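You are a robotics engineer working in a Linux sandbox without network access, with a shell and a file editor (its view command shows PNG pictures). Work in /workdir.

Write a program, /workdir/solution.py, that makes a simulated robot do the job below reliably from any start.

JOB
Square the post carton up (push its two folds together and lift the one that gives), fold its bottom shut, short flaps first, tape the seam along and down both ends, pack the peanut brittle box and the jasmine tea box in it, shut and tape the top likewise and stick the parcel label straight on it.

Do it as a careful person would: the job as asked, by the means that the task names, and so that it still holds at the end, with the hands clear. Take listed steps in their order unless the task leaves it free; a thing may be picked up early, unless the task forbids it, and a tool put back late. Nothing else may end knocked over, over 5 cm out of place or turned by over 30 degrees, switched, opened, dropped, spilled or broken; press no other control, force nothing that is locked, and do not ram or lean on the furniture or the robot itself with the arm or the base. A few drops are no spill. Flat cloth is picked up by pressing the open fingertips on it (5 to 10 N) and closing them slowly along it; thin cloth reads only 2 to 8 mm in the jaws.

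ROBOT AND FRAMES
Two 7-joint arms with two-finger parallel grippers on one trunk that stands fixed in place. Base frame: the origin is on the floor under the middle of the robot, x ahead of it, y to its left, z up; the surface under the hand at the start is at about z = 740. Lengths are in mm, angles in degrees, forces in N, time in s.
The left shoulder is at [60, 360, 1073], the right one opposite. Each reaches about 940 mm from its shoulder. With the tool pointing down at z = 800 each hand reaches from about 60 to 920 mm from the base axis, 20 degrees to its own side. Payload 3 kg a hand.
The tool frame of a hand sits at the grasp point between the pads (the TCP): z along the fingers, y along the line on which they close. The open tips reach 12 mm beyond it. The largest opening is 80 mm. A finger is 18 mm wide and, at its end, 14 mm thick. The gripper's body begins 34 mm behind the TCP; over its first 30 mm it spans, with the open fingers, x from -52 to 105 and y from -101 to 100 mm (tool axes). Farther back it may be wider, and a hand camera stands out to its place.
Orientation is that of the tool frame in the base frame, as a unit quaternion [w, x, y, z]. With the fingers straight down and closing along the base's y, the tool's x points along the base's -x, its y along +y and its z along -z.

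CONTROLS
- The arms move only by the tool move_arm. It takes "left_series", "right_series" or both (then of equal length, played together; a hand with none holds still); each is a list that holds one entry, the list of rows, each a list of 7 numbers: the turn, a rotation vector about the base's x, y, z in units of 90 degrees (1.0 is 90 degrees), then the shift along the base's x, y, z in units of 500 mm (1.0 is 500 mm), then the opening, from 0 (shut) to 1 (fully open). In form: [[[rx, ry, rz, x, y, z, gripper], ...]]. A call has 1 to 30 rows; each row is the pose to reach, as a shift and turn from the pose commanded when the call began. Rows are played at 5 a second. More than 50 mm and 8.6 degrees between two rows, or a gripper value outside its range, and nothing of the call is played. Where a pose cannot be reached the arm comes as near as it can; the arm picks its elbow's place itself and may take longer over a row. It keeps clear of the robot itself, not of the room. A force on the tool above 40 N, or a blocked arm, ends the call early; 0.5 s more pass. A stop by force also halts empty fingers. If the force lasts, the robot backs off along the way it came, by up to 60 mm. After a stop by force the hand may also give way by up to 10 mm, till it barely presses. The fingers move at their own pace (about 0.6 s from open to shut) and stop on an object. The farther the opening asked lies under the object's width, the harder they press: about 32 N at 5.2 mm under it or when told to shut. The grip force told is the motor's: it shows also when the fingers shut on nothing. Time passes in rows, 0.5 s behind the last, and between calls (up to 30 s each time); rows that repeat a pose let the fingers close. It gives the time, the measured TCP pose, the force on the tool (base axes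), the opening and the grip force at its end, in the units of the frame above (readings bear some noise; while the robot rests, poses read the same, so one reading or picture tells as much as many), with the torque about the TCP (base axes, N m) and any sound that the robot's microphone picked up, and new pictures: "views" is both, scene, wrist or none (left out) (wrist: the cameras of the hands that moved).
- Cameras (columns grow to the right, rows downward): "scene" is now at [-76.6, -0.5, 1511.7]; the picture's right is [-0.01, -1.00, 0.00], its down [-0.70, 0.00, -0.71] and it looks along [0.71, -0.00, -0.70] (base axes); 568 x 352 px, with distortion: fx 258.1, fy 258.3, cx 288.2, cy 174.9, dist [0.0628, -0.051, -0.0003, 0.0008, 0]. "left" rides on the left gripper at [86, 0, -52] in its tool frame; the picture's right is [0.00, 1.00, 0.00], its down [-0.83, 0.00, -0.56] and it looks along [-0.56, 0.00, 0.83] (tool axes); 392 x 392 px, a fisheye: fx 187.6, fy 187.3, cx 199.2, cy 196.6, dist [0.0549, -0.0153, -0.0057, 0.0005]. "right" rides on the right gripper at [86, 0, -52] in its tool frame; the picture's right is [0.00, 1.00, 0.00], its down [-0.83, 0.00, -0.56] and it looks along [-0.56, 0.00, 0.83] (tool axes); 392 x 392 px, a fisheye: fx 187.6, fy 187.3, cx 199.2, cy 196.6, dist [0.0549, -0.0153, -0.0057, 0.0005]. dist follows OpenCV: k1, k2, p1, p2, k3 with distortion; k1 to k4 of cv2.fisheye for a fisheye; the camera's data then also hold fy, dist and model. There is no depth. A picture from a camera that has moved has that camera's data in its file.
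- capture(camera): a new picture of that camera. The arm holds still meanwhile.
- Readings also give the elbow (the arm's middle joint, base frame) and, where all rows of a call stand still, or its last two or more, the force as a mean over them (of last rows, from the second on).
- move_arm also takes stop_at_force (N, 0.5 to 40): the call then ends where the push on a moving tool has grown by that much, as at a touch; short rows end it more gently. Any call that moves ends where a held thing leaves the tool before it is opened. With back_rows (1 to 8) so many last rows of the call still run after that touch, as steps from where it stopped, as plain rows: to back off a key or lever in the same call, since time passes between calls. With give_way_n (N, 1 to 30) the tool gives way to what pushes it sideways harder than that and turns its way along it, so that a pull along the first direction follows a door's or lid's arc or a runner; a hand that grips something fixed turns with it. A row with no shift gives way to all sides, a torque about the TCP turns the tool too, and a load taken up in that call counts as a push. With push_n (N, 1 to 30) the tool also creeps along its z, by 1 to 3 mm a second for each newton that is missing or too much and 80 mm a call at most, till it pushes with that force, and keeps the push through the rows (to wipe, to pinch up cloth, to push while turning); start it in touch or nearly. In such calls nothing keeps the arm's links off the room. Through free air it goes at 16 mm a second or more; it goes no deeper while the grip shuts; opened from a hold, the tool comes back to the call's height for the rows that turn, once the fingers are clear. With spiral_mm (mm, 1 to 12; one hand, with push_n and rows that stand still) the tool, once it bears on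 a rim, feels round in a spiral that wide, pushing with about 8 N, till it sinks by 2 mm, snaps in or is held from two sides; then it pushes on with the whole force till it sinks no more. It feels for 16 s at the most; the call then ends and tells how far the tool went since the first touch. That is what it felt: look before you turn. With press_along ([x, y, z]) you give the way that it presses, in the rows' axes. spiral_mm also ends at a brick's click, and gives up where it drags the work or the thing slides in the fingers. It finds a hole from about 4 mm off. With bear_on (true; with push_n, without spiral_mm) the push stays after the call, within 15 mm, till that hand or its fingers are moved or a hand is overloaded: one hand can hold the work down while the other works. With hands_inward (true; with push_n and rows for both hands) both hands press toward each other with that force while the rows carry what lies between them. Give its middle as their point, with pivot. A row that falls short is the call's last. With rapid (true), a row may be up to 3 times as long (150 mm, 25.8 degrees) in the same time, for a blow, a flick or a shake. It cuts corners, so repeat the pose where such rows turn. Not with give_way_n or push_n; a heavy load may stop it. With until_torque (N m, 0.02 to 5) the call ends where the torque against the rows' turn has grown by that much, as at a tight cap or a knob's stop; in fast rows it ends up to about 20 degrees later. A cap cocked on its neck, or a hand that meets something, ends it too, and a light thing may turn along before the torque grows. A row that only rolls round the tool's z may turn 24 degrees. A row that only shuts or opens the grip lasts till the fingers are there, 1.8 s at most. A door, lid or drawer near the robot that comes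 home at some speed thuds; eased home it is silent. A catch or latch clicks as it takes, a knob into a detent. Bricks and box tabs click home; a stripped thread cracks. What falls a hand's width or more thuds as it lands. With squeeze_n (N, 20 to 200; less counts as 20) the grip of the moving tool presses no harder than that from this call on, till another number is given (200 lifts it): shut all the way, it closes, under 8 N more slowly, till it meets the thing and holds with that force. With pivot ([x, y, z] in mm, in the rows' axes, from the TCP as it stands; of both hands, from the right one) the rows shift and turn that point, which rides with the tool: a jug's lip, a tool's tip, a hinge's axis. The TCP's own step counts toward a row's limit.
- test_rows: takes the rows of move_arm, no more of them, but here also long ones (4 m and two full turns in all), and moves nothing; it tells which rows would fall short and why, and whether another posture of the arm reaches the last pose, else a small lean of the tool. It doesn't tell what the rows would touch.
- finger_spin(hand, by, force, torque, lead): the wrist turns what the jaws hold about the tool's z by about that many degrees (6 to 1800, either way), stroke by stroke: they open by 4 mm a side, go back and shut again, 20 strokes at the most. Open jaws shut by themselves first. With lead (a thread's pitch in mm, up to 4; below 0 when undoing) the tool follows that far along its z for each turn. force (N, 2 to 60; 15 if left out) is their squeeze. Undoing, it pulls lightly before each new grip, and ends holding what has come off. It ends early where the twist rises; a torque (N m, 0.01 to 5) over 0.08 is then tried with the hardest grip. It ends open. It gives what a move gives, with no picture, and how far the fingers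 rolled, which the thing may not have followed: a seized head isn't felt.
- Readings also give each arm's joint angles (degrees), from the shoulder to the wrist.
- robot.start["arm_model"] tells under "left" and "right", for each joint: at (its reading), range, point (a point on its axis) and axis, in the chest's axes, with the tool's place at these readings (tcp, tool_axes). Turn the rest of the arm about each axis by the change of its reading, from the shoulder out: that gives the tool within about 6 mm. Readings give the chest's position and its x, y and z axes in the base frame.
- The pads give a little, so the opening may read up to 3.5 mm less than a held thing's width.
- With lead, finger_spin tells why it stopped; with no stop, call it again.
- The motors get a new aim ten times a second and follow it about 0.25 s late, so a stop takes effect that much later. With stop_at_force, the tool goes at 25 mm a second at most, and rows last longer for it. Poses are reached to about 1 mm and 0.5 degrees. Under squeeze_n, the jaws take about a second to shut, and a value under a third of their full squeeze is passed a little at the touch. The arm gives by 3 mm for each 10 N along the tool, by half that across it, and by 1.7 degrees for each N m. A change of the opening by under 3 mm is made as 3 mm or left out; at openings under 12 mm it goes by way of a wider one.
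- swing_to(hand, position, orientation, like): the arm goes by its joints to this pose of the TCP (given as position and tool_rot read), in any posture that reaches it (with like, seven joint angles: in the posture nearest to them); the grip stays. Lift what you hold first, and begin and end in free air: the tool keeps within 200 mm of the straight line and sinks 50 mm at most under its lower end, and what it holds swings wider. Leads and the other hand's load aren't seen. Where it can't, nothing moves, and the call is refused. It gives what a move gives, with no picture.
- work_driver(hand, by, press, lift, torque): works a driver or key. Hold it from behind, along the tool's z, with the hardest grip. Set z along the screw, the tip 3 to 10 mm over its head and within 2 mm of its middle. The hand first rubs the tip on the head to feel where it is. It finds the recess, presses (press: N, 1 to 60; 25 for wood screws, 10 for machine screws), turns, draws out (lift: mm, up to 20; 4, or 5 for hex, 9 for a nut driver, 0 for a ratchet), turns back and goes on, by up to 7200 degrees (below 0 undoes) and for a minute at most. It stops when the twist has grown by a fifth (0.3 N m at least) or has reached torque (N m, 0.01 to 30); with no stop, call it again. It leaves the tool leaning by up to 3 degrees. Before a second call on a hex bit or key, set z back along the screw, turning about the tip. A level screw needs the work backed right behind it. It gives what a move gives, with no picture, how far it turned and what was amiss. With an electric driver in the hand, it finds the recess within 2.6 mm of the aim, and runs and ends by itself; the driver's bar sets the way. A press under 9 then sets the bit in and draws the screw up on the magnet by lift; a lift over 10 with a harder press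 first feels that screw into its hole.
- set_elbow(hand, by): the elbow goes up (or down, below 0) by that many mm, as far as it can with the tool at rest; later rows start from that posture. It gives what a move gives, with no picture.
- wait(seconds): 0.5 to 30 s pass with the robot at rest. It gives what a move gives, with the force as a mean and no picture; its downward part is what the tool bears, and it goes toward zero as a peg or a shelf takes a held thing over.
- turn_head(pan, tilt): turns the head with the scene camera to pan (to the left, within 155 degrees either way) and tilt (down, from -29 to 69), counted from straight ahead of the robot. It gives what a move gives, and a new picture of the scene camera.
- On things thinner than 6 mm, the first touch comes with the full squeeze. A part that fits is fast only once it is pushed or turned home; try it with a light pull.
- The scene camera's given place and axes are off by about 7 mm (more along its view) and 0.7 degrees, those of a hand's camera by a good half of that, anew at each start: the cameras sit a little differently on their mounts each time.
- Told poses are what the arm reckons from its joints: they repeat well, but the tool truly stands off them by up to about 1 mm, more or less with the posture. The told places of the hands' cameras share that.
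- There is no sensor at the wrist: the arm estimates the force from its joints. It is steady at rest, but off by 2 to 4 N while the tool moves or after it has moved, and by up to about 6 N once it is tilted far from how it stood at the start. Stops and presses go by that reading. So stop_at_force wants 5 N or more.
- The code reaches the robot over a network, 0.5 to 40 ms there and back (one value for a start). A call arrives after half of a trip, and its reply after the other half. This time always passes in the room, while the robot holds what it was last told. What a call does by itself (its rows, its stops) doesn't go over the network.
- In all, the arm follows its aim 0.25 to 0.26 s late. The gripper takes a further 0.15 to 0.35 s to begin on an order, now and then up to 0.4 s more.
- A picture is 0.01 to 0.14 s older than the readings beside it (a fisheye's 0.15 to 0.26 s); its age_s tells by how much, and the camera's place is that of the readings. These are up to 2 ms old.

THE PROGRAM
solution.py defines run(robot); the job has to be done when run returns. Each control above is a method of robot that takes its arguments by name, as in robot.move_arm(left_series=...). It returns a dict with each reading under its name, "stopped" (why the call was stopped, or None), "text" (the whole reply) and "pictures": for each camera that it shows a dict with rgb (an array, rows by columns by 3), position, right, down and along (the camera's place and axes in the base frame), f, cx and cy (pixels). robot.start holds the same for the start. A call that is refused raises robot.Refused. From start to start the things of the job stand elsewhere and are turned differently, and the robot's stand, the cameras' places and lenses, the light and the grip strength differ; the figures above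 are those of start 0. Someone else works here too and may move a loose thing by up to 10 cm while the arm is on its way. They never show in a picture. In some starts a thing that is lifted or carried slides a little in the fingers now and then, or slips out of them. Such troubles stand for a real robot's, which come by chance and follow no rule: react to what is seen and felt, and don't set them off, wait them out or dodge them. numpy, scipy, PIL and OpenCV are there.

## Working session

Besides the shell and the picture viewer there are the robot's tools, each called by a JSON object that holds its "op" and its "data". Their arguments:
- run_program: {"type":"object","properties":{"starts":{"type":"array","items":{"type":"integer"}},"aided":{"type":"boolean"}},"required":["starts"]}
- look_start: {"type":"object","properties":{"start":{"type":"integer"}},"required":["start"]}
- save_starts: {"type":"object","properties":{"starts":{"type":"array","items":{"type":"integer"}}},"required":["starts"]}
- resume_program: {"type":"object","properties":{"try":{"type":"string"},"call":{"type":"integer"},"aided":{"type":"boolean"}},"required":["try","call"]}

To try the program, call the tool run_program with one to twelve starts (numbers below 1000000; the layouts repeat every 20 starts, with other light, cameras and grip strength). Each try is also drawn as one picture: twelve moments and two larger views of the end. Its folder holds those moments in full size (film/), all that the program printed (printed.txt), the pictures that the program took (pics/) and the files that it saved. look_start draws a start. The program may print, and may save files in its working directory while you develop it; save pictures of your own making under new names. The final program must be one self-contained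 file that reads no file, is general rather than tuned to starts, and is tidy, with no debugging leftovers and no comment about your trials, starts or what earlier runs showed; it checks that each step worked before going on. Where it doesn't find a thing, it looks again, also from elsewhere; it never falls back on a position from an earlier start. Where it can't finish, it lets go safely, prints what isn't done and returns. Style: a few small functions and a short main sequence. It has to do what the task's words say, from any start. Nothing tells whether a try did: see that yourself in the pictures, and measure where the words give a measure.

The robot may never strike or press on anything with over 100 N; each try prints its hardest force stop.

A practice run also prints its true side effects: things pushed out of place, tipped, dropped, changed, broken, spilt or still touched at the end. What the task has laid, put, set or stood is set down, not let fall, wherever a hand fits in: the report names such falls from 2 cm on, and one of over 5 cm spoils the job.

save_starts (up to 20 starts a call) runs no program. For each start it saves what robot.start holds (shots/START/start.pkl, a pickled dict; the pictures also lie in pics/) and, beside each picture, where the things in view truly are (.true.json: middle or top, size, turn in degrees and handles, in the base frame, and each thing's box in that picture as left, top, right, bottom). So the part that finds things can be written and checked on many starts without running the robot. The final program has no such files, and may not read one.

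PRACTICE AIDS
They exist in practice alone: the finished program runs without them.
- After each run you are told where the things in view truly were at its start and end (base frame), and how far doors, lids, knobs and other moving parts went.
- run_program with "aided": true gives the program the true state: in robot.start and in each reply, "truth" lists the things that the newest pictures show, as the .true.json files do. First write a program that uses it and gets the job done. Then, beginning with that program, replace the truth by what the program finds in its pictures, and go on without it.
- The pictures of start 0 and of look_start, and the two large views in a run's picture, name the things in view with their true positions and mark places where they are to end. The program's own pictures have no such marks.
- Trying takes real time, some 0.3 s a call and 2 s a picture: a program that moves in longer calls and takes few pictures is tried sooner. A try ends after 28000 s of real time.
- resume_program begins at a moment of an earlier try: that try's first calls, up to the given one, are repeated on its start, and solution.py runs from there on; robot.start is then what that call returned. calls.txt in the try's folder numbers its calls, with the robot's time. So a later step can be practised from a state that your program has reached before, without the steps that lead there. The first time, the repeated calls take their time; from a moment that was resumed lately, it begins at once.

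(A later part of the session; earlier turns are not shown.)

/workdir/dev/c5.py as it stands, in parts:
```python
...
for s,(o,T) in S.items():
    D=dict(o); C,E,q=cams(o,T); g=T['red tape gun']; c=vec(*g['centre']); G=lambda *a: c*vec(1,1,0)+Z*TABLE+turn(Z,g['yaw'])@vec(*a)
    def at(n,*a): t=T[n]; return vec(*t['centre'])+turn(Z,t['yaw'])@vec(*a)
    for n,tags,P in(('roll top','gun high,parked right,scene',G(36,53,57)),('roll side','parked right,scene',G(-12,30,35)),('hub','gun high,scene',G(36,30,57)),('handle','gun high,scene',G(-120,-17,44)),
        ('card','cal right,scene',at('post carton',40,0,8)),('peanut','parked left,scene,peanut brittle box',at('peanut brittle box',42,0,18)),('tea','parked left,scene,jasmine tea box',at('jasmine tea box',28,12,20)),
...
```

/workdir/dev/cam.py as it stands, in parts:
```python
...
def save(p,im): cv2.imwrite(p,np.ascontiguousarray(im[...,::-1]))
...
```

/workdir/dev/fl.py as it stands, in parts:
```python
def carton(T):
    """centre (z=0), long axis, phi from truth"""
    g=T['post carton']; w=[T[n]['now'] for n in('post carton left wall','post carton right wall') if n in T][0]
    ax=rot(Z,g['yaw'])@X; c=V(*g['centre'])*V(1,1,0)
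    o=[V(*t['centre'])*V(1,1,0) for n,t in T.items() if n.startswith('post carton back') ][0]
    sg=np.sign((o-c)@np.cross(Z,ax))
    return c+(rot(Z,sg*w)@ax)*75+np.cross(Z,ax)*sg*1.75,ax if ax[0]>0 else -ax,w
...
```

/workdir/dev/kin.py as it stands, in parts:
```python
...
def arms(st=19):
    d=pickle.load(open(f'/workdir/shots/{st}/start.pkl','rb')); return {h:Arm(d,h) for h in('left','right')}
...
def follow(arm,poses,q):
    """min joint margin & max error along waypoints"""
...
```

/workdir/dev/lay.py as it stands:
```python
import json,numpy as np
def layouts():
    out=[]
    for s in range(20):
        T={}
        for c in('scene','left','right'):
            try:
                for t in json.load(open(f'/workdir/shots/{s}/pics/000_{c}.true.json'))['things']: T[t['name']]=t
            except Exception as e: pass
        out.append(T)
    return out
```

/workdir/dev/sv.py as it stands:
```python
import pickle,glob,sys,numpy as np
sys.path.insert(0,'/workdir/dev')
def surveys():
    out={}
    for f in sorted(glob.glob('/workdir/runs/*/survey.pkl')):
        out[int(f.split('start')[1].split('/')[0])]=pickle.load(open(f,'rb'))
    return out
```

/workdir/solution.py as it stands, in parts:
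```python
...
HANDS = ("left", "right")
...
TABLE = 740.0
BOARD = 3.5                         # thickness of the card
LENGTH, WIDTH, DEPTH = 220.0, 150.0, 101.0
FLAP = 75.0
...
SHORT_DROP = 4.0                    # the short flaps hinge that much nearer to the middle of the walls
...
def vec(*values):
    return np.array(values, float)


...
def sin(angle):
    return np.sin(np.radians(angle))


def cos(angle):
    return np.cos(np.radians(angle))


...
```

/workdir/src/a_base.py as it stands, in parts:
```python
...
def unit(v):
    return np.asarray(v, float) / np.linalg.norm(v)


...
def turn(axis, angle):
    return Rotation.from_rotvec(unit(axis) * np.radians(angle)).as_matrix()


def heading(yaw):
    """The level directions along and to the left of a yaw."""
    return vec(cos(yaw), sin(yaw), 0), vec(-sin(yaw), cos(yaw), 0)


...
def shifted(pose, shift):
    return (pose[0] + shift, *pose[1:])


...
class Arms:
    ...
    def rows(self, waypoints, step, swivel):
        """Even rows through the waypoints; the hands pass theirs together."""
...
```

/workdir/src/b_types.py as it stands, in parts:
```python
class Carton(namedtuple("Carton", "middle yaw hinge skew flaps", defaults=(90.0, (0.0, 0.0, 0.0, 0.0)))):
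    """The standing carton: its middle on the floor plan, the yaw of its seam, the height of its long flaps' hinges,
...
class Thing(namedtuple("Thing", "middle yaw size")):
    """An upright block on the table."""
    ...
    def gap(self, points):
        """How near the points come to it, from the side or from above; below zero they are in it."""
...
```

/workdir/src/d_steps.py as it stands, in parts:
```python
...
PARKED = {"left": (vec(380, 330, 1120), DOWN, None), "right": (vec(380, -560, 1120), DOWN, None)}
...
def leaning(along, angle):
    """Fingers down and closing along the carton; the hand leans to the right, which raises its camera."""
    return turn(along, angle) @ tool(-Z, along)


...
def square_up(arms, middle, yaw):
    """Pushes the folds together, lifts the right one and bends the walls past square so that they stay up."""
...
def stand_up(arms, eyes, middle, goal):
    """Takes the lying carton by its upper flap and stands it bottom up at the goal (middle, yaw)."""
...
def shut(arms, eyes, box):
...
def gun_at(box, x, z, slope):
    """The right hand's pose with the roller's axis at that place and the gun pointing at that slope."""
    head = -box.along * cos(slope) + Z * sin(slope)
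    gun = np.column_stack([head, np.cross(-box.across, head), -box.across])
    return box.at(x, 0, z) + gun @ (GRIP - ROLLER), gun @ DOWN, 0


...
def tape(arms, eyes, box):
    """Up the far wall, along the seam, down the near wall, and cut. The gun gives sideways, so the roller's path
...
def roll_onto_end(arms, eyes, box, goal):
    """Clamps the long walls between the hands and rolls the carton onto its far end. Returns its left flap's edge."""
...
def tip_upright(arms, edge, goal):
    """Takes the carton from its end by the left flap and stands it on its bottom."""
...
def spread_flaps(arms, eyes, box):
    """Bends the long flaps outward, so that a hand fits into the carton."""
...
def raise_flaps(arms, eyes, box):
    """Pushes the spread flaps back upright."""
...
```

```bash
cd /workdir; cat > dev/dry.py <<'E'
import sys; sys.path.insert(0,'/workdir/dev')
for f in('a_base','b_types','c_vision','d_steps'): exec(open('/workdir/src/%s.py'%f).read())
note=lnote=lambda *a:None
class Dry(Arms):
    def __init__(s): s.pose={h:(*PARKED[h][:2],80.) for h in HANDS}; s.log=[]; s.w=4; s.state={}
    def move(s,step=40,swivel=7.5,hold=0,left=None,right=None,**o):
        w={h:p if isinstance(p,list) else [p] for h,p in zip(HANDS,(left,right)) if p is not None}
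        for h,r in s.rows(w,8,3).items(): s.log+=[(h,p) for p in r]; s.pose[h]=r[-1]
    def touch(s,h,pose,force=6,**k):
        d=pose[0]-s.pose[h][0]; s.move(**{h:shifted(pose,-unit(d)*12)}); return 12.
    def swing(s,h,pose,like=None): s.pose[h]=(pose[0],pose[1],s.pose[h][2] if pose[2] is None else pose[2]); s.log.append((h,s.pose[h]))
    def width(s,h): return s.w
    def picture(s,c): pass
def hand_points(op):
    g=lambda a,b,n: np.linspace(a,b,n)
    P=[(x,y,-d) for x in(-20,20) for y in g(-100,100,21) for d in (34,67,100)]+[(x,y,-d) for x in(-52,-28) for y in(-16,16) for d in(40,60,80)]
    P+=[(x,y,-d) for x,d in((50,42),(70,42),(95,42),(105,65),(80,80)) for y in(-14,0,14)]+[(44*cos(a),44*sin(a),-d) for a in range(0,360,30) for d in g(105,230,8)]
    P+=[(x,s*(op/2+y),z) for x in(-9,9) for s in(-1,1) for y,z in((0,12),(14,12),(19,-2),(32,-20))]
    return np.array(P,float)
def cloud(log): return np.vstack([p+hand_points(o)@R.T for h,(p,R,o) in log])
def table(P,origin,title,xs=range(-300,301,40)):
    P=P-origin-Z*TABLE; print(title,'  x:',*['%4d'%x for x in xs])
    for top in 42,62,80:
        for sg in 1,-1:
            row=[]
            for x in xs:
                m=(abs(P[:,0]-x)<=20)&(P[:,2]<top); row.append('%4d'%(sg*(sg*P[m,1]).max()) if m.any() else '   .')
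            print(' '*(len(title)-8),'z<%d %s    '%(top,'L' if sg>0 else 'R'),*row)
E
cat > dev/z1.py <<'E'
from dry import *
class E:
    def lying(s,m): return m+vec(2,9,0),0,85.7
    def standing(s,b): return b
    def gun(s): return vec(650,-1636,769),0
O=vec(600,-250,0); e=E()
a=Dry(); square_up(a,O,0); table(cloud(a.log),O,'square_up ')
a=Dry(); stand_up(a,e,O,(O,4)); table(cloud(a.log),O,'stand_up  ')
for hinge in 917.,842.75:
    a=Dry(); b=shut(a,e,Carton(O,0,hinge)); a.w=22; n=len(a.log); tape(a,e,b); table(cloud([l for l in a.log if l[1][0][1]>-800]),O,'shut %d  '%hinge)
a=Dry(); edge=roll_onto_end(a,e,Carton(O,0,917.),(O+X*20,0)); table(cloud(a.log),O,'roll      ')
a=Dry(); b=tip_upright(a,edge,(O+X*20,0)); table(cloud(a.log),O,'tip       ')
a=Dry(); b=spread_flaps(a,e,Carton(O,0,842.75)); raise_flaps(a,e,b._replace(flaps=(-30,-30,0,0))); table(cloud(a.log),O,'spread    ')
E
python3 dev/z1.py | grep -v '^ *z<.. .  *\(\.  *\)*\.$'
```

```text
square_up    x: -300 -260 -220 -180 -140 -100  -60  -20   20   60  100  140  180  220  260  300
   z<42 L        .    .    .    .    .  186  186  279  279  186  186    .    .    .    .    .
   z<42 R        .    .    .    .    .  156  156 -210 -210  156  156    .    .    .    .    .
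   z<62 L        .    .    .    .    .  220  220  295  295  220  220    .    .    .    .    .
   z<62 R        .    .    .    .    . -221 -221 -253 -253 -221 -221    .    .    .    .    .
   z<80 L        .    .    .    .    .  220  220  305  305  220  220    .    .    .    .    .
   z<80 R        .    .    .    .    . -221 -221 -260 -260 -221 -221    .    .    .    .    .
stand_up     x: -300 -260 -220 -180 -140 -100  -60  -20   20   60  100  140  180  220  260  300
   z<62 L        .   59   50   42   29    .    .    .    .    .    .    .    .    .    .    .
   z<62 R        .   12    1   -8  -12    .    .    .    .    .    .    .    .    .    .    .
   z<80 L        .   74   65   57   29    .    .    .    .    .    .    .    .    .    .    .
   z<80 R        .   12    1   -8  -12    .    .    .    .    .    .    .    .    .    .    .
shut 917     x: -300 -260 -220 -180 -140 -100  -60  -20   20   60  100  140  180  220  260  300
shut 842     x: -300 -260 -220 -180 -140 -100  -60  -20   20   60  100  140  180  220  260  300
   z<62 L        .    .    .    .  103    .    .    .    .    .    .    .    .    .    .    .
   z<62 R        .    .    .    .   70    .    .    .    .    .    .    .    .    .    .    .
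   z<80 L      -34    .   14   14  128    .    .  158  158    .    .    .    9    .    .    .
   z<80 R     -100    .  -14  -14   66    .    .  158  158    .    .    .   -9    .    .    .
roll         x: -300 -260 -220 -180 -140 -100  -60  -20   20   60  100  140  180  220  260  300
   z<62 L        .    .    .    .    .    .  171    .    .    .    .    .    .    .    .    .
   z<62 R        .    .    .    .    .    . -171    .    .    .    .    .    .    .    .    .
   z<80 L        .    .    .    .    .    .  186    .    .  209  209    .    .    .    .    .
   z<80 R        .    .    .    .    .    . -186    .    . -209 -209    .    .    .    .    .
tip          x: -300 -260 -220 -180 -140 -100  -60  -20   20   60  100  140  180  220  260  300
   z<62 L        .    .    .   92   92   92    .    .    .    .    .    .    .    .    .    .
   z<62 R        .    .    .   60   60   60    .    .    .    .    .    .    .    .    .    .
   z<80 L       98   98   98   98   92   92    .    .    .    .    .    .    .    .    .    .
   z<80 R       54   54   54   54   60   60    .    .    .    .    .    .    .    .    .    .
spread       x: -300 -260 -220 -180 -140 -100  -60  -20   20   60  100  140  180  220  260  300
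```

```bash
cd /workdir; grep -h -i -E "reach|short|clear of|limit" runs/*/printed.txt | cut -c1-260 | sort | uniq -c | sort -rn | head -14; grep -n "move_arm" runs/060_start39/joints.txt | sed -n '66,90p' | cut -c1-150
```

```text
      2 STOP stopped in row 4 (right hand): the force on the tool passed its limit at 40 N (the reading
      2 STOP stopped in row 2 (right hand): the force on the tool passed its limit at 45 N (the reading
      1 row 9 (row 9: the arm is stretched; short by 5.0 mm and 1.0 degrees) [ 821.4 -641.5  852.6]
      1 row 2 (row 2: the arm is stretched; short by 10.0 mm and 6.0 degrees) [ 812.6 -591.5  853.6]
      1 row 1 (row 1: the arm is stretched; short by 33.0 mm and 7.0 degrees) [ 791.  -641.8  852.6]
      1 row 1 (row 1: the arm is stretched; short by 12.0 mm and 7.0 degrees) [ 830.2 -691.5  853.6]
      1 left hand out of reach, approached as far as the arm can: row 12 (row 12: the arm would meet the other arm; short by 7.0 mm and 3.0 degrees)
      1 STOP stopped in row 8 (right hand): the force on the tool passed its limit at 43 N (the reading
      1 STOP stopped in row 7 (right hand): the force on the tool passed its limit at 44 N (the readings are from after the
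      1 STOP stopped in row 7 (right hand): the force on the tool passed its limit at 40 N (the readings are from after the
      1 STOP stopped in row 5 (right hand): the force on the tool passed its limit at 49 N (the reading
      1 STOP stopped in row 5 (right hand): the force on the tool passed its limit at 40 N (the reading
      1 STOP stopped in row 3 (right hand): the force on the tool passed its limit at 47 N (the reading
      1 STOP stopped in row 3 (right hand): the force on the tool passed its limit at 44 N (the readings are from after the
70:87 move_arm L [47, 43, -10, 93, 80, 39, -113] [256, 165, 1247] R [-64, -12, 52, 164, 83, 103, -27] [110, -313, 1392]
71:88 move_arm L [47, 43, -10, 93, 80, 39, -113] [256, 165, 1247] R [-64, -5, 52, 167, 80, 96, -40] [128, -352, 1391]
72:89 move_arm L [47, 43, -10, 93, 80, 39, -113] [256, 165, 1247] R [-65, 15, 50, 163, 73, 80, -46] [174, -454, 1364]
73:91 move_arm L [47, 43, -10, 93, 80, 39, -113] [256, 165, 1247] R [-64, 7, 53, 159, 77, 87, -19] [158, -414, 1380]
74:93 move_arm L [47, 43, -10, 93, 80, 39, -113] [256, 165, 1247] R [-65, 2, 53, 163, 78, 91, -22] [145, -388, 1386]
75:94 move_arm L [47, 43, -10, 93, 80, 39, -113] [256, 165, 1247] R [-73, 5, 39, 150, 58, 101, -1] [136, -434, 1382]
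76:95 move_arm L [47, 43, -10, 93, 80, 39, -113] [256, 165, 1247] R [-62, 22, 38, 105, -16, 58, -28] [187, -495, 1341]
77:96 move_arm L [47, 43, -10, 93, 80, 39, -113] [256, 165, 1247] R [-54, 43, 27, 106, -31, 37, -18] [246, -560, 1251]
78:97 move_arm L [47, 43, -10, 93, 80, 39, -113] [256, 165, 1247] R [-54, 45, 26, 106, -32, 35, -18] [250, -563, 1244]
79:98 move_arm L [47, 43, -10, 93, 80, 39, -113] [256, 165, 1247] R [-54, 45, 26, 106, -32, 36, -18] [250, -564, 1243]
80:99 move_arm L [47, 43, -10, 93, 80, 39, -113] [256, 165, 1247] R [-63, 16, 39, 97, -11, 69, -31] [176, -473, 1356]
81:100 move_arm L [46, 34, -11, 101, 76, 41, -112] [239, 193, 1288] R [-63, 16, 39, 97, -11, 69, -31] [176, -473, 1356]
82:101 move_arm L [50, 19, -17, 100, 60, 49, -92] [194, 236, 1343] R [-63, 16, 39, 97, -11, 69, -31] [176, -473, 1356]
84:103 move_arm L [1, -43, 3, 150, 2, 73, 3] [-98, 358, 1358] R [-63, 16, 39, 97, -11, 69, -31] [176, -473, 1356]
86:105 move_arm L [1, -43, 3, 150, 2, 73, 3] [-98, 358, 1358] R [-27, -3, 30, 124, 25, 59, 80] [128, -349, 1392]
87:108 move_arm L [1, -43, 3, 150, 2, 73, 3] [-98, 358, 1358] R [-27, -5, 29, 122, 25, 63, 81] [117, -343, 1394]
90:113 move_arm L [55, 35, -15, 121, -131, 57, -11] [218, 170, 1285] R [-29, -32, -1, 143, -1, 69, -30] [-29, -311, 1383]
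91:115 move_arm L [41, 26, -3, 125, -123, 39, 63] [224, 223, 1319] R [-29, -32, -1, 143, -1, 69, -30] [-28, -312, 1383]
```

```bash
cd /workdir; cat > dev/z2.py <<'E'
from dry import *
import kin
A=kin.arms(19)['right']
for hinge in 917.,842.75:
  for yaw in 0,5,10:
    print('hinge',hinge,'yaw',yaw,end=': ')
    for y in -180,-220,-260:
        row=[]
        for x in 530,550,570,590:
            b=Carton(vec(x,y,0),yaw,hinge); P=[gun_at(b,*a)[:2] for a in((-95,5,-137),(-120,10,-143),(-128,-8,-147),(-117,-58,-147))]
            m,E,Q=kin.follow(A,P,[-64,-12,52,164,83,103,-27]); row.append('%d%s'%(max(q[3] for q in Q),'*' if E>3 else ''))
        print(y,row,end=' ')
    print()
E
python3 dev/z2.py
```

```text
hinge 917.0 yaw 0: -180 ['174*', '174*', '174*', '171'] -220 ['174*', '174*', '172', '169'] -260 ['173', '171', '168', '166'] 
hinge 917.0 yaw 5: -180 ['174*', '173', '169', '166'] -220 ['172', '169', '166', '163'] -260 ['168', '165', '163', '160'] 
hinge 917.0 yaw 10: -180 ['170', '167', '164', '161'] -220 ['166', '164', '161', '158'] -260 ['163', '160', '158', '155'] 
hinge 842.75 yaw 0: -180 ['174*', '174*', '171', '168'] -220 ['174*', '172', '169', '166'] -260 ['172', '169', '167', '164'] 
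hinge 842.75 yaw 5: -180 ['173', '170', '167', '164'] -220 ['170', '168', '165', '162'] -260 ['167', '165', '162', '159'] 
hinge 842.75 yaw 10: -180 ['168', '166', '163', '160'] -220 ['166', '163', '160', '157'] -260 ['162', '160', '157', '154'] 
```

```bash
cd /workdir; cat > dev/world.py <<'E'
from dry import *
from lay import layouts
from sv import surveys
L=layouts()
for s,(o,T) in surveys().items(): L[s]={**L[s],**T}
L[19]['leaflet']=dict(centre=[991,-300,873],yaw=-90)
def things(s):
    T=L[s]; th=lambda n,size,dy=0,du=0: Thing(vec(*T[n]['centre'][:2],0)+heading(T[n]['yaw']+dy)[0]*du,T[n]['yaw']+dy,size)
    return dict(peanut=th('peanut brittle box',(110,52,36)),tea=th('jasmine tea box',(80,50,40)),label=th('parcel label',(114,76,76),90),feeder=th('parcel label',(120,118,76),90,26))
E
cat > dev/z3.py <<'E'
from world import *
def room2(pose,others):
    P=pose[0]+hand_points(pose[2])@pose[1].T
    return min(min(o.gap(P) for o in others),P[:,2].min()-TABLE)
for s in range(20):
    W=things(s); out=[]
    for n in 'peanut','tea':
        g=W[n]; others=[v for k,v in W.items() if k!=n and not(n=='tea' and k=='peanut')]
        def G(flip,lean,aside,depth,extra):
            closing=heading((g.yaw+125)%180-35+flip)[0]; lw=np.cross(Z,closing)
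            return g.middle+lw*aside+Z*(TABLE+g.size[2]-depth),leaning(closing,lean),g.size[1]+extra
        r=[room2(G(f,28,14,3,18),others) for f in(0,180)]
        t='%s %3d %3d'%(n,*r)
        if r[0]<8:
            c=[(f,l,a*(g.size[0]/2-8),d) for f in(0,180) for l in(0,15,30,40,50) for a in(-1,-.5,0,.5,1) for d in(-5,3)]
            R=[room2(G(*k,14),others) for k in c]
            for f in 0,180:
                i=max((i for i in range(len(c)) if c[i][0]==f),key=lambda i:R[i]); t+=' | %d %s'%(R[i],tuple(map(int,c[i])))
        out.append(t)
    print(s,'   '.join(out))
E
python3 dev/z3.py
```

```text
0 peanut  -1  -3 | 27 (0, 15, -47, -5) | 29 (180, 0, 47, -5)   tea -18 -18 | 8 (0, 30, -32, -5) | 3 (180, 0, 0, -5)
1 peanut  17  18   tea  22  22
2 peanut  18  18   tea  22  22
3 peanut  18  18   tea  22  22
4 peanut  10  18   tea  22  22
5 peanut  18  18   tea  22  22
6 peanut  11   6   tea  22  22
7 peanut  18  18   tea  22  22
8 peanut  18  18   tea  22  22
9 peanut  18  18   tea  11   9
10 peanut   5   0 | 21 (0, 0, 47, -5) | 26 (180, 50, -47, -5)   tea  22  22
11 peanut  18  18   tea  22  22
12 peanut   6   7 | 28 (0, 0, 47, -5) | 28 (180, 0, -47, -5)   tea  10  15
13 peanut  18  18   tea  22  22
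14 peanut  15  13   tea   2  21 | 33 (0, 0, 32, -5) | 31 (180, 15, -32, -5)
15 peanut  18  13   tea  22  22
16 peanut   3   6 | 21 (0, 15, -47, -5) | 17 (180, 15, 47, -5)   tea  22  22
17 peanut   7   6 | 15 (0, 0, 0, -5) | 15 (180, 0, 0, -5)   tea -18  -6 | 3 (0, 50, -32, -5) | 10 (180, 50, -32, -5)
18 peanut   8   5   tea  -1 -18 | 16 (0, 50, -32, -5) | 3 (180, 0, -32, -5)
19 peanut -22 -22 | 2 (0, 15, -47, -5) | -1 (180, 0, 47, -5)   tea  22  22
```

```bash
cd /workdir; cat > src/c_vision.py <<'E'
# ---------------------------------------------------------------- shapes
# A shape is an array of blocks; a block is a corner and the three edges that leave it.

CORNERS = np.array([(1, *corner) for corner in product((0, 1), repeat=3)], float)
EDGES = np.array([(1, *np.roll((t, *ends), k)) for k in range(3) for ends in product((0, 1), repeat=2)
                  for t in np.linspace(0.03, 0.97, 16)])


def block(middle, size, yaw=0):
    edges = (turn(Z, yaw) * size).T
    return np.array([[middle - edges.sum(axis=0) / 2, *edges]])


def placed(shape, x, y, yaw):
    shape = shape @ turn(Z, yaw).T
    shape[:, 0] += x, y, TABLE
    return shape


def tube(skew, upper=(0, 0, 0, 0), lower=(0, 0, 0, 0)):
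    """The carton about its middle, with its walls along z. Its flaps are folded in by these angles."""
    slant = heading(skew)[0]
    walls = ((X, Y, slant * WIDTH / 2), (X, -Y, -slant * WIDTH / 2),
             (slant, np.cross(Z, slant), -X * LENGTH / 2), (slant, np.cross(slant, Z), X * LENGTH / 2))
    blocks = []
    for k, (way, outward, middle) in enumerate(walls):
        span, height = (LENGTH, DEPTH) if k < 2 else (WIDTH, DEPTH - 2 * SHORT_DROP)
        blocks.append([middle - way * span / 2 - Z * height / 2, way * span, outward * BOARD, Z * height])
        for up, angle in (Z, upper[k]), (-Z, lower[k]):
            face, width = outward * cos(angle) + up * sin(angle), span - 2 * BOARD
            corner = middle + (outward - face) * BOARD / 2 + up * height / 2 - way * width / 2
            blocks.append([corner, way * width, face * BOARD, (up * cos(angle) - outward * sin(angle)) * FLAP])
    return np.array(blocks)


def lying_shape(x, y, yaw, skew):
    """The carton on a long wall, whose middle is at x, y."""
    shape = tube(skew) @ np.array([-Y, Z, -X])
    shape[:, 0] += 0, -WIDTH / 2 * cos(skew), WIDTH / 2 * sin(skew) + BOARD
    return placed(shape, x, y, yaw)


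def standing_shape(hinge, x, y, yaw, skew, *flaps):
    shape = tube(skew, flaps, [0 if hinge > TABLE + DEPTH + 20 else 90] * 4)
    shape[:, 0, 2] += hinge - TABLE - DEPTH / 2
    return placed(shape, x, y, yaw)


def on_end_shape(x, y, yaw, *flaps):
    """The carton on a short wall, its open end toward the robot."""
    shape = tube(90, flaps, [90] * 4) @ np.array([Z, Y, -X])
    shape[:, 0, 2] += LENGTH / 2 + BOARD
    return placed(shape, x, y, yaw)


Kind = namedtuple("Kind", "blocks colour yaws")
PEANUT, TEA, GUN, FEEDER, LABEL = "peanut brittle box", "jasmine tea box", "tape gun", "label feeder", "parcel label"
SIZE = {PEANUT: (110, 52, 36), TEA: (80, 50, 40)}
KINDS = {
    PEANUT: Kind(block(Z * 18, SIZE[PEANUT]), "yellow", range(0, 180, 10)),
    TEA: Kind(block(Z * 20, SIZE[TEA]), "green", range(0, 180, 10)),
    GUN: Kind(np.vstack([block(vec(-86, -17, 29), (128, 22, 30))]
                        + [block(vec(36, 8, 32), (104, 28, 50), yaw) for yaw in range(0, 180, 30)]), "gun", range(-180, 180, 10)),
    FEEDER: Kind(np.vstack([block(Z * 75, (114, 76, 0.2)), block(vec(26, 0, 37), (118, 120, 74))]), "feeder", range(-60, 61, 10)),
    LABEL: Kind(block(Z * 75, (114, 76, 0.2)), "white", range(-60, 61, 10)),
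}


# ---------------------------------------------------------------- finding shapes in pictures

def project(picture, points):
    x, y, z = np.moveaxis((points - picture["position"]) @ picture["axes"].T, -1, 0)
    k = picture["dist"]
    if picture["model"] == "fisheye":
        radius = np.hypot(x, y) + 1e-9
        angle = np.arctan2(radius, z)
        scale = np.polyval([*k[::-1], 1], np.minimum(angle, 1.4) ** 2) * angle / radius
    else:
        scale = np.polyval([k[4], k[1], k[0], 1], np.minimum((x ** 2 + y ** 2) / z ** 2, 2)) / z
    return np.float32(x * scale * picture["f"] + picture["cx"]), np.float32(y * scale * picture["fy"] + picture["cy"])


def colours_at(picture, points):
    return cv2.remap(np.float32(picture["rgb"]), *project(picture, points), cv2.INTER_LINEAR)


def grid(xs, ys, z=TABLE):
    return np.stack(np.meshgrid(xs, ys, [z]), -1)[:, :, 0]


def remounted(picture, error):
    """The picture with its camera shifted along and turned about its own axes."""
    axes = Rotation.from_rotvec(-np.radians(error[3:])).as_matrix() @ picture["axes"]
    return dict(picture, position=picture["position"] + error[:3] @ picture["axes"], axes=axes)


def table_grey(picture):
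    """The commonest hue on the table is that of its grey top."""
    rgb = cv2.blur(colours_at(picture, grid(np.arange(520, 760, 4), np.arange(-750, 350, 4))), (3, 3)).reshape(-1, 3)
    rgb = rgb[rgb.min(axis=1) > 40]
    hues = np.log(rgb[:, ::2] / rgb[:, 1:2])
    return np.median(rgb[max((np.linalg.norm(hues - hue, axis=1) < 0.05 for hue in hues[::50]), key=np.sum)], axis=0)


def coloured(rgb, colour):
    """Marks the pixels of a colour; the table's grey is 1."""
    r, g, b = np.moveaxis(rgb + 0.02, -1, 0)
    warmth = (r - b) / (r + b)
    white, dark = (b > 1.35) & (abs(warmth) < 0.1), (r < 0.8) & (b > 1.06 * r)
    return {"card": (warmth > 0.14) & (g > 0.55 * r) & (r > 0.08), "tape": (warmth > 0.33) & (g < 0.73 * r),
            "gun": (warmth > 0.15) & (g < 0.71 * r) & (r > 0.15), "yellow": (warmth > 0.33) & (g > 0.72 * r) & (r > 0.5),
            "green": (g > 1.12 * r) & (g > 1.1 * b), "white": white, "feeder": white | dark}[colour]


class Plan:
    """The part of a picture round a shape, laid out on a level plane, with the pixels of one colour marked."""

    def __init__(self, picture, shape, colour, margin, pitch):
        corners = (CORNERS @ shape).reshape(-1, 3)
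        self.picture, self.pitch, self.origin = picture, pitch, Z * corners[:, 2].mean()
        seen = self.pixels(corners) * pitch
        low, high = seen.min(axis=0) - margin, seen.max(axis=0) + margin
        self.origin[:2] = low
        self.rgb = colours_at(picture, grid(np.arange(low[0], high[0], pitch), np.arange(low[1], high[1], pitch), self.origin[2]))
        self.mask = cv2.medianBlur(np.uint8(coloured(self.rgb, colour)), 3)
        if colour != "card":                    # fills the print in
            self.mask = cv2.morphologyEx(self.mask, cv2.MORPH_CLOSE, np.ones([int(7 / pitch) * 2 + 1] * 2))

    def pixels(self, points):
        eye = self.picture["position"]
        rays = points - eye
        return (eye + rays * (self.origin[2] - eye[2]) / np.minimum(rays[..., 2:], -20) - self.origin)[..., :2] / self.pitch

    def cover(self, shape):
        image = np.zeros_like(self.mask)
        for corners in self.pixels(CORNERS @ shape):
            cv2.fillConvexPoly(image, cv2.convexHull(np.int32(corners * 16)), 1, shift=4)
        return image

    def depth(self, mask):
        """How far each pixel lies inside a mask, in mm."""
        inside, outside = (np.minimum(cv2.distanceTransform(m, cv2.DIST_L2, 5), 500) for m in (mask, 1 - mask))
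        return cv2.GaussianBlur(inside - outside, (0, 0), 1) * self.pitch

    def sample(self, image, points):
        return map_coordinates(image, self.pixels(points).T[::-1], output=float, order=1, mode="nearest")

    def outline(self, shape):
        """Which points of a shape's edges make its outline."""
        long_enough = np.repeat(np.linalg.norm(shape[:, 1:], axis=2) > 10, len(EDGES) // 3)
        return long_enough & (self.sample(self.depth(self.cover(shape)), (EDGES @ shape).reshape(-1, 3)) < 1.6 * self.pitch)


def search(plan, shape, guess, yaws):
    """The values (x, y, yaw, ...) at which a shape matches the marked pixels best."""
    best = -1, guess
    for yaw in yaws:
        cover = plan.cover(shape(*guess[:2], yaw, *guess[3:]))
        x, y, w, h = cv2.boundingRect(cv2.dilate(cover, np.ones((9, 9))))
        scores = cv2.matchTemplate(np.float32(plan.mask), np.float32(cover[y:y + h, x:x + w]), cv2.TM_CCOEFF_NORMED)
        _, score, _, (u, v) = cv2.minMaxLoc(scores)
        if score > best[0]:
            best = score, vec(guess[0] + (u - x) * plan.pitch, guess[1] + (v - y) * plan.pitch, yaw, *guess[3:])
    return best[1]


def fit(plans, shape_in, guess, spread):
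    """Fits a shape's outline to the marked pixels. Returns its values and the share of the outline that agrees."""
    depths = [plan.depth(plan.mask) for plan in plans]
    values = np.array(guess, float)

    def misses(values):
        return np.concatenate([plan.sample(depth, (EDGES @ shape_in(plan, values)).reshape(-1, 3)[outline])
                               for plan, depth, outline in zip(plans, depths, outlines)])

    for reach in vec(8, 4, 2, 1.5) * plans[0].pitch:
        outlines = [plan.outline(shape_in(plan, values)) for plan in plans]
        values = least_squares(lambda v: np.r_[np.tanh(misses(v) / reach) * reach, 3 * (v - guess) / spread],
                               values, x_scale=spread, ftol=1e-4, max_nfev=25).x
    return values, np.mean(abs(misses(values)) < 2 * reach)


def locate(picture, shape, colour, guess, spread, reach, yaws):
    """Looks for a shape within reach of a guess. Returns its values and the share of its outline that agrees."""
    for margin in reach, 50:
        guess = search(Plan(picture, shape(*guess), colour, margin, 3.5), shape, guess, yaws)
    pitch = np.clip(np.linalg.norm(picture["position"] - (*guess[:2], TABLE)) / picture["f"] * 0.65, 1, 3)
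    plan = Plan(picture, shape(*guess), colour, 60, pitch)
    for k in np.flatnonzero(spread[3:] >= 10) + 3:       # flaps that may stand anyhow
        trials = [np.r_[guess[:k], guess[k] + step, guess[k + 1:]] for step in range(-90, 91, 10) if -70 < guess[k] + step < 100]
        guess = min(trials, key=lambda v: np.sum(plan.cover(shape(*v)) != plan.mask) * pitch ** 2 + 15 * abs(v[k] - guess[k]))
    return fit([plan], lambda _, values: shape(*values), guess, spread)


def calibrate(pictures, flat, spread):
    """Finds how a camera sits on its mount from its pictures of the flat carton. Returns that, the carton and the agreement."""
    def as_seen(plan, values):
        told, true = plan.picture, remounted(plan.picture, values[4:])
        shape = lying_shape(*values[:4])
        shape[:, 0] -= true["position"]
        shape = shape @ true["axes"].T @ told["axes"]
        shape[:, 0] += told["position"]
        return shape

    plans = [Plan(picture, lying_shape(*flat), "card", 60, 1.25 if picture["model"] == "fisheye" else 3) for picture in pictures]
    values, share = fit(plans, as_seen, np.r_[flat, np.zeros(6)], spread)
    return values[4:], values[:4], share


def edge_across(picture, xs, ys, floor):
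    """The line (x at y = 0, slope) across the table beyond which it gets most sharply brighter than a floor."""
    def rises(slope):
        points = grid(xs, ys)
        points[..., 0] += (points[..., 1] - ys.mean()) * slope
        blue = np.maximum(colours_at(picture, points)[..., 2], floor)
        return np.minimum(blue[:, 4:] - blue[:, :-4], 0.3).mean(axis=0)

    slope = max(np.arange(-0.45, 0.46, 0.015), key=lambda slope: rises(slope).max())
    return vec(slope, xs[rises(slope).argmax() + 2] - ys.mean() * slope)
E
cat > dev/v.py <<'E'
import sys,time; sys.path.insert(0,'/workdir/dev')
for f in('a_base','b_types','c_vision'): exec(open('/workdir/src/%s.py'%f).read())
from sv import surveys
from cam import load,save
np.set_printoptions(precision=1,suppress=True,linewidth=200)
def ax(p): return dict(p,axes=np.array([p[k] for k in('right','down','along')]))
def bal(p,w): return dict(ax(p),rgb=p['rgb']/w)
def show(pl,shape=None,size=None):
    im=np.clip(pl.rgb*120,0,255).astype(np.uint8)
    cv2.drawContours(im,cv2.findContours(pl.mask,cv2.RETR_LIST,cv2.CHAIN_APPROX_NONE)[0],-1,(0,255,255),1)
    if shape is not None:
        for u,v in pl.pixels((EDGES@shape).reshape(-1,3)[pl.outline(shape)]): cv2.circle(im,(int(round(u)),int(round(v))),1,(255,0,0),-1)
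    if size:
        k=size/max(im.shape[:2]); im=cv2.resize(im,None,fx=k,fy=k,interpolation=cv2.INTER_AREA); o=np.zeros((size,size,3),np.uint8); o[:im.shape[0],:im.shape[1]]=im[:size,:size]; return o
    return im
def sheet(ims,cols):
    ims=ims+[ims[0]*0]*(-len(ims)%cols); save('/workdir/pics/m.png',np.vstack([np.hstack(ims[k:k+cols]) for k in range(0,len(ims),cols)]))
def cams(o,T):
    D=dict(o); g=T['post carton']; v=vec(*g['centre'][:2],g['yaw']+90,2)
    W={c:table_grey(ax(D[t])) for c,t in(('scene','scene'),('left','parked left'),('right','parked right'))}; E={}
    E['right'],v,q=calibrate([bal(c,W['right']) for t,c in o if t=='cal right'],v,vec(30,30,10,.1,3,3,5,.3,.3,.3))
    E['scene'],_,q2=calibrate([bal(D['scene'],W['scene'])],v,vec(.1,.1,.1,.1,5,5,9,.6,.6,.6))
    E['left'],_,q3=calibrate([bal(D['parked left'],W['left'])],v,vec(.1,.1,.1,.1,3,3,5,.3,.3,.3))
    return (lambda p,c: remounted(bal(p,W[c]),E[c])),E,(q,q2,q3)
E
cat > dev/c6.py <<'E'
from v import *
S=surveys(); ims=[]
for s,(o,T) in S.items():
    D=dict(o); C,E,q=cams(o,T); sc=C(D['scene'],'scene'); line='%2d'%s; t0=time.time()
    for n,tn,dy,tag,cam in((PEANUT,PEANUT,0,PEANUT,'left'),(TEA,TEA,0,TEA,'left'),(FEEDER,LABEL,90,'label','left'),(GUN,'red tape gun',0,'gun high','right')):
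        K=KINDS[n]; tr=vec(*T[tn]['centre'][:2],T[tn]['yaw']+dy); per=180 if n in SIZE else 360
        def err(v): e=v-tr; e[2]=(e[2]+per/2)%per-per/2; return '%3.0f %3.0f %4.1f'%tuple(e)
        v,q=locate(sc,partial(placed,K.blocks),K.colour,vec(650,-150,0),vec(30,30,15),650,K.yaws); line+=' || %s %.2f'%(err(v),q)
        if tag in D:
            K=KINDS[LABEL if n==FEEDER else n]; p=C(D[tag],cam); sh=partial(placed,K.blocks)
            v,q=locate(p,sh,K.colour,v,vec(30,30,15),140,K.yaws); line+=' | %s %.2f'%(err(v),q)
            if s in(0,6,14,9): ims.append(show(Plan(p,sh(*v),K.colour,30,1),sh(*v),240))
    f=edge_across(sc,np.arange(280,580,3),np.arange(-400,250,5),0); b=edge_across(sc,np.arange(660,1020,3),np.arange(-420,-120,5),1.1)
    t=T['leaflet']; foot=vec(*t['centre'])-heading(t['yaw']+90)[0]*96.5
    print(line,'|| front %d %.2f foot err %d %d'%(np.polyval(f,-220),f[0],np.polyval(b,foot[1])-foot[0],-np.degrees(np.arctan(b[0]))-t['yaw']-90),'%.0fs'%(time.time()-t0))
sheet(ims,8)
E
python3 dev/c6.py
```

```text
 1 ||   4  -2 -4.1 0.76 |  27  14 -1.0 0.60 ||  -1  -4  2.5 0.92 |  -1   3  0.5 1.00 ||   5   2 -3.3 0.71 |   4   3  0.6 0.86 ||   2  -1 -1.0 0.88 |   1   1 -0.3 0.75 || front 345 -0.01 foot err 6 0 1s
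 0 ||   1   2 -7.1 0.89 | -14 -32  1.9 0.51 ||  -4  -1 -1.5 1.00 ||  -6   1 -0.3 0.84 |   8   5 -1.1 0.77 ||   2  -1 -0.7 0.82 |   4   4  1.3 0.78 || front 438 -0.01 foot err 174 1 1s
10 ||   5  -1 -0.4 0.91 |  -5  -0  0.8 0.45 ||   2  -0 -2.1 0.96 |   4   4  0.9 0.96 || -136 431  4.8 0.38 | -293 298 -56.0 0.00 ||   7   1 -0.6 0.85 |   4   2  0.6 0.75 || front 390 0.00 foot err 11 0 1s
13 ||   7  -2  4.2 0.76 |  26  -4  1.8 0.58 ||   4  -1  3.3 1.00 |   5   5  0.4 1.00 ||  29   4 -5.7 0.64 |  13  -3 -0.7 0.52 ||  -4   6  3.2 0.73 |   3   3  0.5 0.76 || front 396 -0.01 foot err 8 0 1s
14 ||   5  -2  1.8 0.71 | -21 -18 -27.0 0.39 ||   1  -1  0.6 1.00 |  -3   1 -0.2 1.00 ||  11  -4  0.7 0.52 |   4   2 -0.1 1.00 ||   5   2 -0.0 0.79 |   2   2  0.4 0.65 || front 393 -0.01 foot err 7 0 1s
15 ||   5  -2  4.6 0.67 |  -2   4 -0.4 0.49 ||   1  -3 -1.3 1.00 |  -1   2  0.5 1.00 || -517 -484 -16.6 0.53 | -678 -620 -71.0 0.00 ||   3  -2 -1.2 0.84 |  -1  -2 -0.3 0.66 || front 444 -0.01 foot err 9 0 1s
17 ||   2   0  4.4 0.74 |  -2  -2 -0.8 0.46 ||  -2  -1  1.8 0.87 |  -4   2  1.2 0.79 ||   6   5 -5.0 0.54 |  -3   0  0.2 1.00 ||   6   0 -0.9 0.74 |   4   4  1.1 0.72 || front 443 -0.03 foot err 5 0 1s
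 3 ||   6  -1  4.7 0.82 |  -0   2 -0.1 0.49 ||   4  -4 -1.4 0.98 |  -0   1 -0.4 0.98 ||  25 -30 106.9 0.60 |   6  -4  0.1 0.97 ||   0  -1 -0.5 0.87 |   0  -0  0.2 0.82 || front 396 -0.01 foot err 4 0 1s
 6 ||  -2  -4 -0.4 0.75 |  32  28 84.5 0.43 ||   3  -3 -0.3 0.98 |   3   2 -0.7 0.83 || -422 -510 -17.4 0.35 | -587 -654 -61.0 0.00 ||  -1   4  3.6 0.73 |   5   5  0.5 0.78 || front 444 -0.01 foot err 10 0 1s
 9 ||   7  -0  4.0 0.77 |  -2   0  0.8 0.47 ||   4  -4 -0.9 1.00 |  -1   2  0.2 1.00 ||   8  -4  4.5 0.71 |   3  -3 -0.1 1.00 ||  -0   2 -0.3 0.96 |   2   0 -0.2 0.77 || front 291 0.00 foot err 3 1 1s
```

View /workdir/pics/m.png

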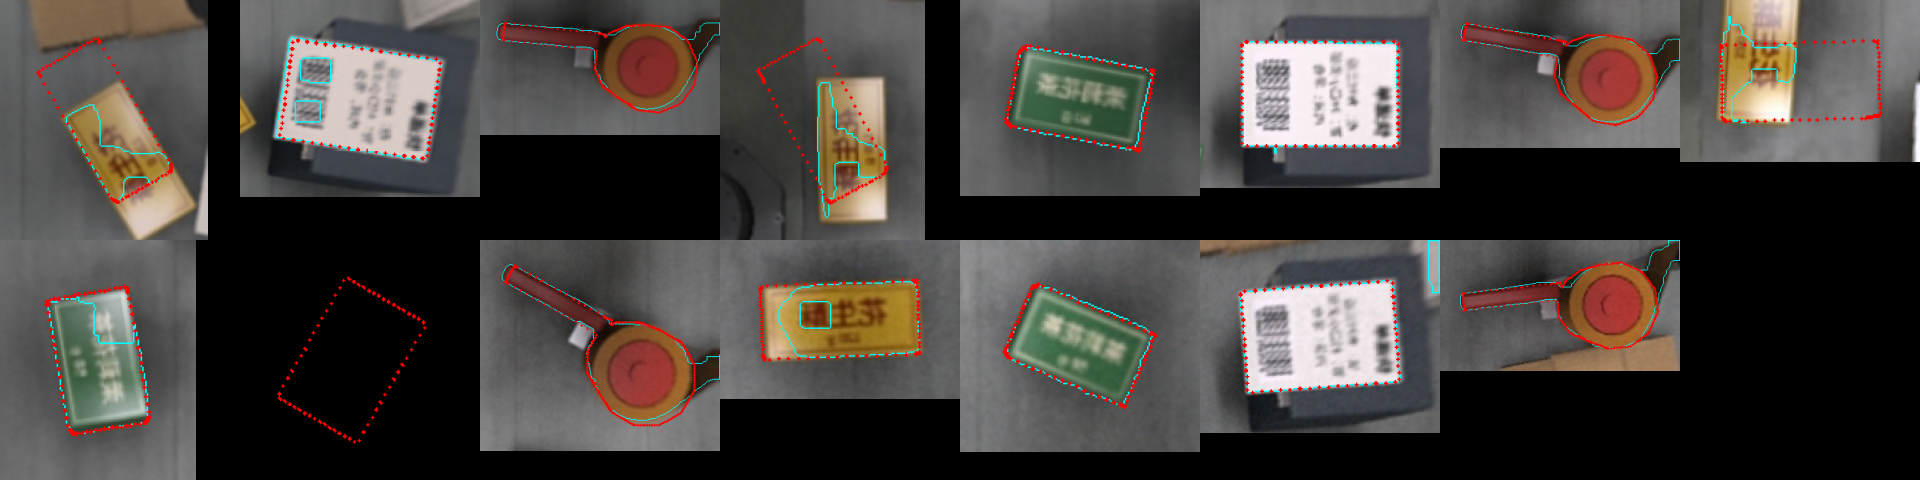

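```bash
cd /workdir; cat > dev/c4.py <<'E'
from v import *
S=surveys(); ims=[]; V=[]
for s,(o,T) in S.items():
    D=dict(o); C,E,q=cams(o,T); g=T['red tape gun']; c=vec(*g['centre'])
    def gun(_,v): return placed(np.vstack([block(vec(v[0],v[1],29),(v[2],v[9],30))]+[block(vec(v[3],v[4],v[5]),(v[6]*cos(15),v[6]*sin(15),v[7]),a) for a in range(0,180,30)]),*c[:2],g['yaw']+v[8])
    v0=vec(-86,-17,128,36,8,32,109,50,0,22)
    pl=[Plan(C(p,'right'),gun(0,v0),'gun',40,1.2) for t,p in o if t in('gun high','gun low')]
    v,q2=fit(pl,gun,v0,vec(20,20,20,20,20,.1,20,.1,1,5)); V.append(v)
    sc=C(D['scene'],'scene'); t=T[LABEL]; sh=placed(KINDS[LABEL].blocks,*t['centre'][:2],t['yaw']+90); P=Plan(sc,sh,'white',110,2); ims.append(show(P,None,190))
    b=T['leaflet']; print(s,v,'%.2f'%q2,'board',colours_at(sc,grid(np.arange(-130,-50,8)+b['centre'][0],[b['centre'][1]]))[0,:,2]*10)
print(np.mean(V,0),np.std(V,0)); sheet(ims,10)
E
python3 dev/c4.py
```

```text
1 [-94.9 -16.4 107.2  34.7   9.7  32.  104.3  50.   -0.4  22.6] 0.74 board [10.1  9.4  9.7  9.4 10.2 13.2 13.3 14.1 14.3 14.5]
0 [-84.8 -16.5 125.2  33.4  10.7  32.  104.4  50.   -0.2  22.9] 0.74 board [ 8.2  9.   8.6  8.2  9.3 12.  12.8 13.4 13.8 14. ]
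10 [-85.3 -16.2 124.   37.2   9.6  32.  104.8  50.    0.2  22.2] 0.77 board [ 9.6  9.4  9.   8.5  8.3 10.8 12.6 12.7 13.  13.2]
13 [-93.1 -17.6 105.3  35.8   9.6  32.  105.7  50.   -0.5  23.1] 0.66 board [ 8.7  8.4  8.1  8.   7.9  9.7 11.7 12.3 12.7 13.2]
14 [-87.9 -17.1 117.3  35.1   9.9  32.  105.7  50.   -0.5  22.2] 0.69 board [ 9.3  8.8  8.4  8.   8.2 10.9 12.  12.4 13.1 13.5]
15 [-87.3 -18.7 120.7  35.3   7.9  32.  104.4  50.   -0.2  22.4] 0.66 board [ 9.8  9.1  8.5  8.3  8.1 11.9 13.4 14.  14.4 14.5]
17 [-85.2 -15.9 132.2  34.3  10.5  32.  104.4  50.    0.1  22. ] 0.76 board [ 9.2  8.9  8.8  8.3  9.2 12.1 11.9 11.8 12.1 12.3]
3 [-86.2 -18.7 123.7  34.6   8.2  32.  105.   50.   -0.4  22.7] 0.77 board [ 9.6  8.8  8.5  8.2  6.8 12.2 13.  12.2 14.1 14. ]
6 [-94.9 -17.5 109.4  36.5   9.6  32.  104.7  50.   -0.6  21.9] 0.71 board [ 8.8  8.8  9.1  8.6  7.3  8.8 12.8 12.2 13.1 13.8]
9 [-88.9 -18.5 116.8  37.5   8.8  32.  107.8  50.   -1.   22.9] 0.71 board [10.   9.3  9.6  9.5  9.  12.9 13.2 14.5 14.9 15.1]
[-88.8 -17.3 118.2  35.4   9.5  32.  105.1  50.   -0.4  22.5] [3.8 1.  8.2 1.2 0.9 0.  1.  0.  0.3 0.4]
```

View /workdir/pics/m.png

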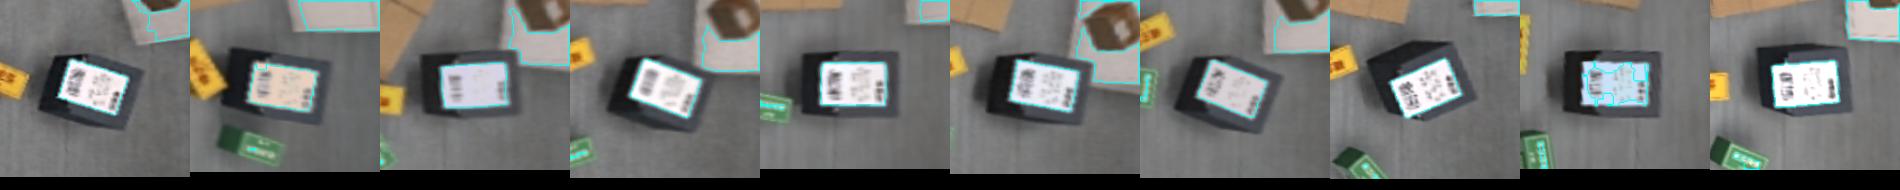

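```bash
cd /workdir; cat > dev/c4b.py <<'E'
from v import *
S=surveys(); ims=[]
for s in 0,6,3:
    o,T=S[s]; D=dict(o); C,E,q=cams(o,T); g=T['red tape gun']; sh=placed(KINDS[GUN].blocks,*g['centre'][:2],g['yaw'])
    for t in 'gun high','gun low': ims.append(show(Plan(C(D[t],'right'),sh,'gun',25,.6),sh,520)[:290])
sheet(ims,2)
E
python3 dev/c4b.py
```

```text
(no output)
```

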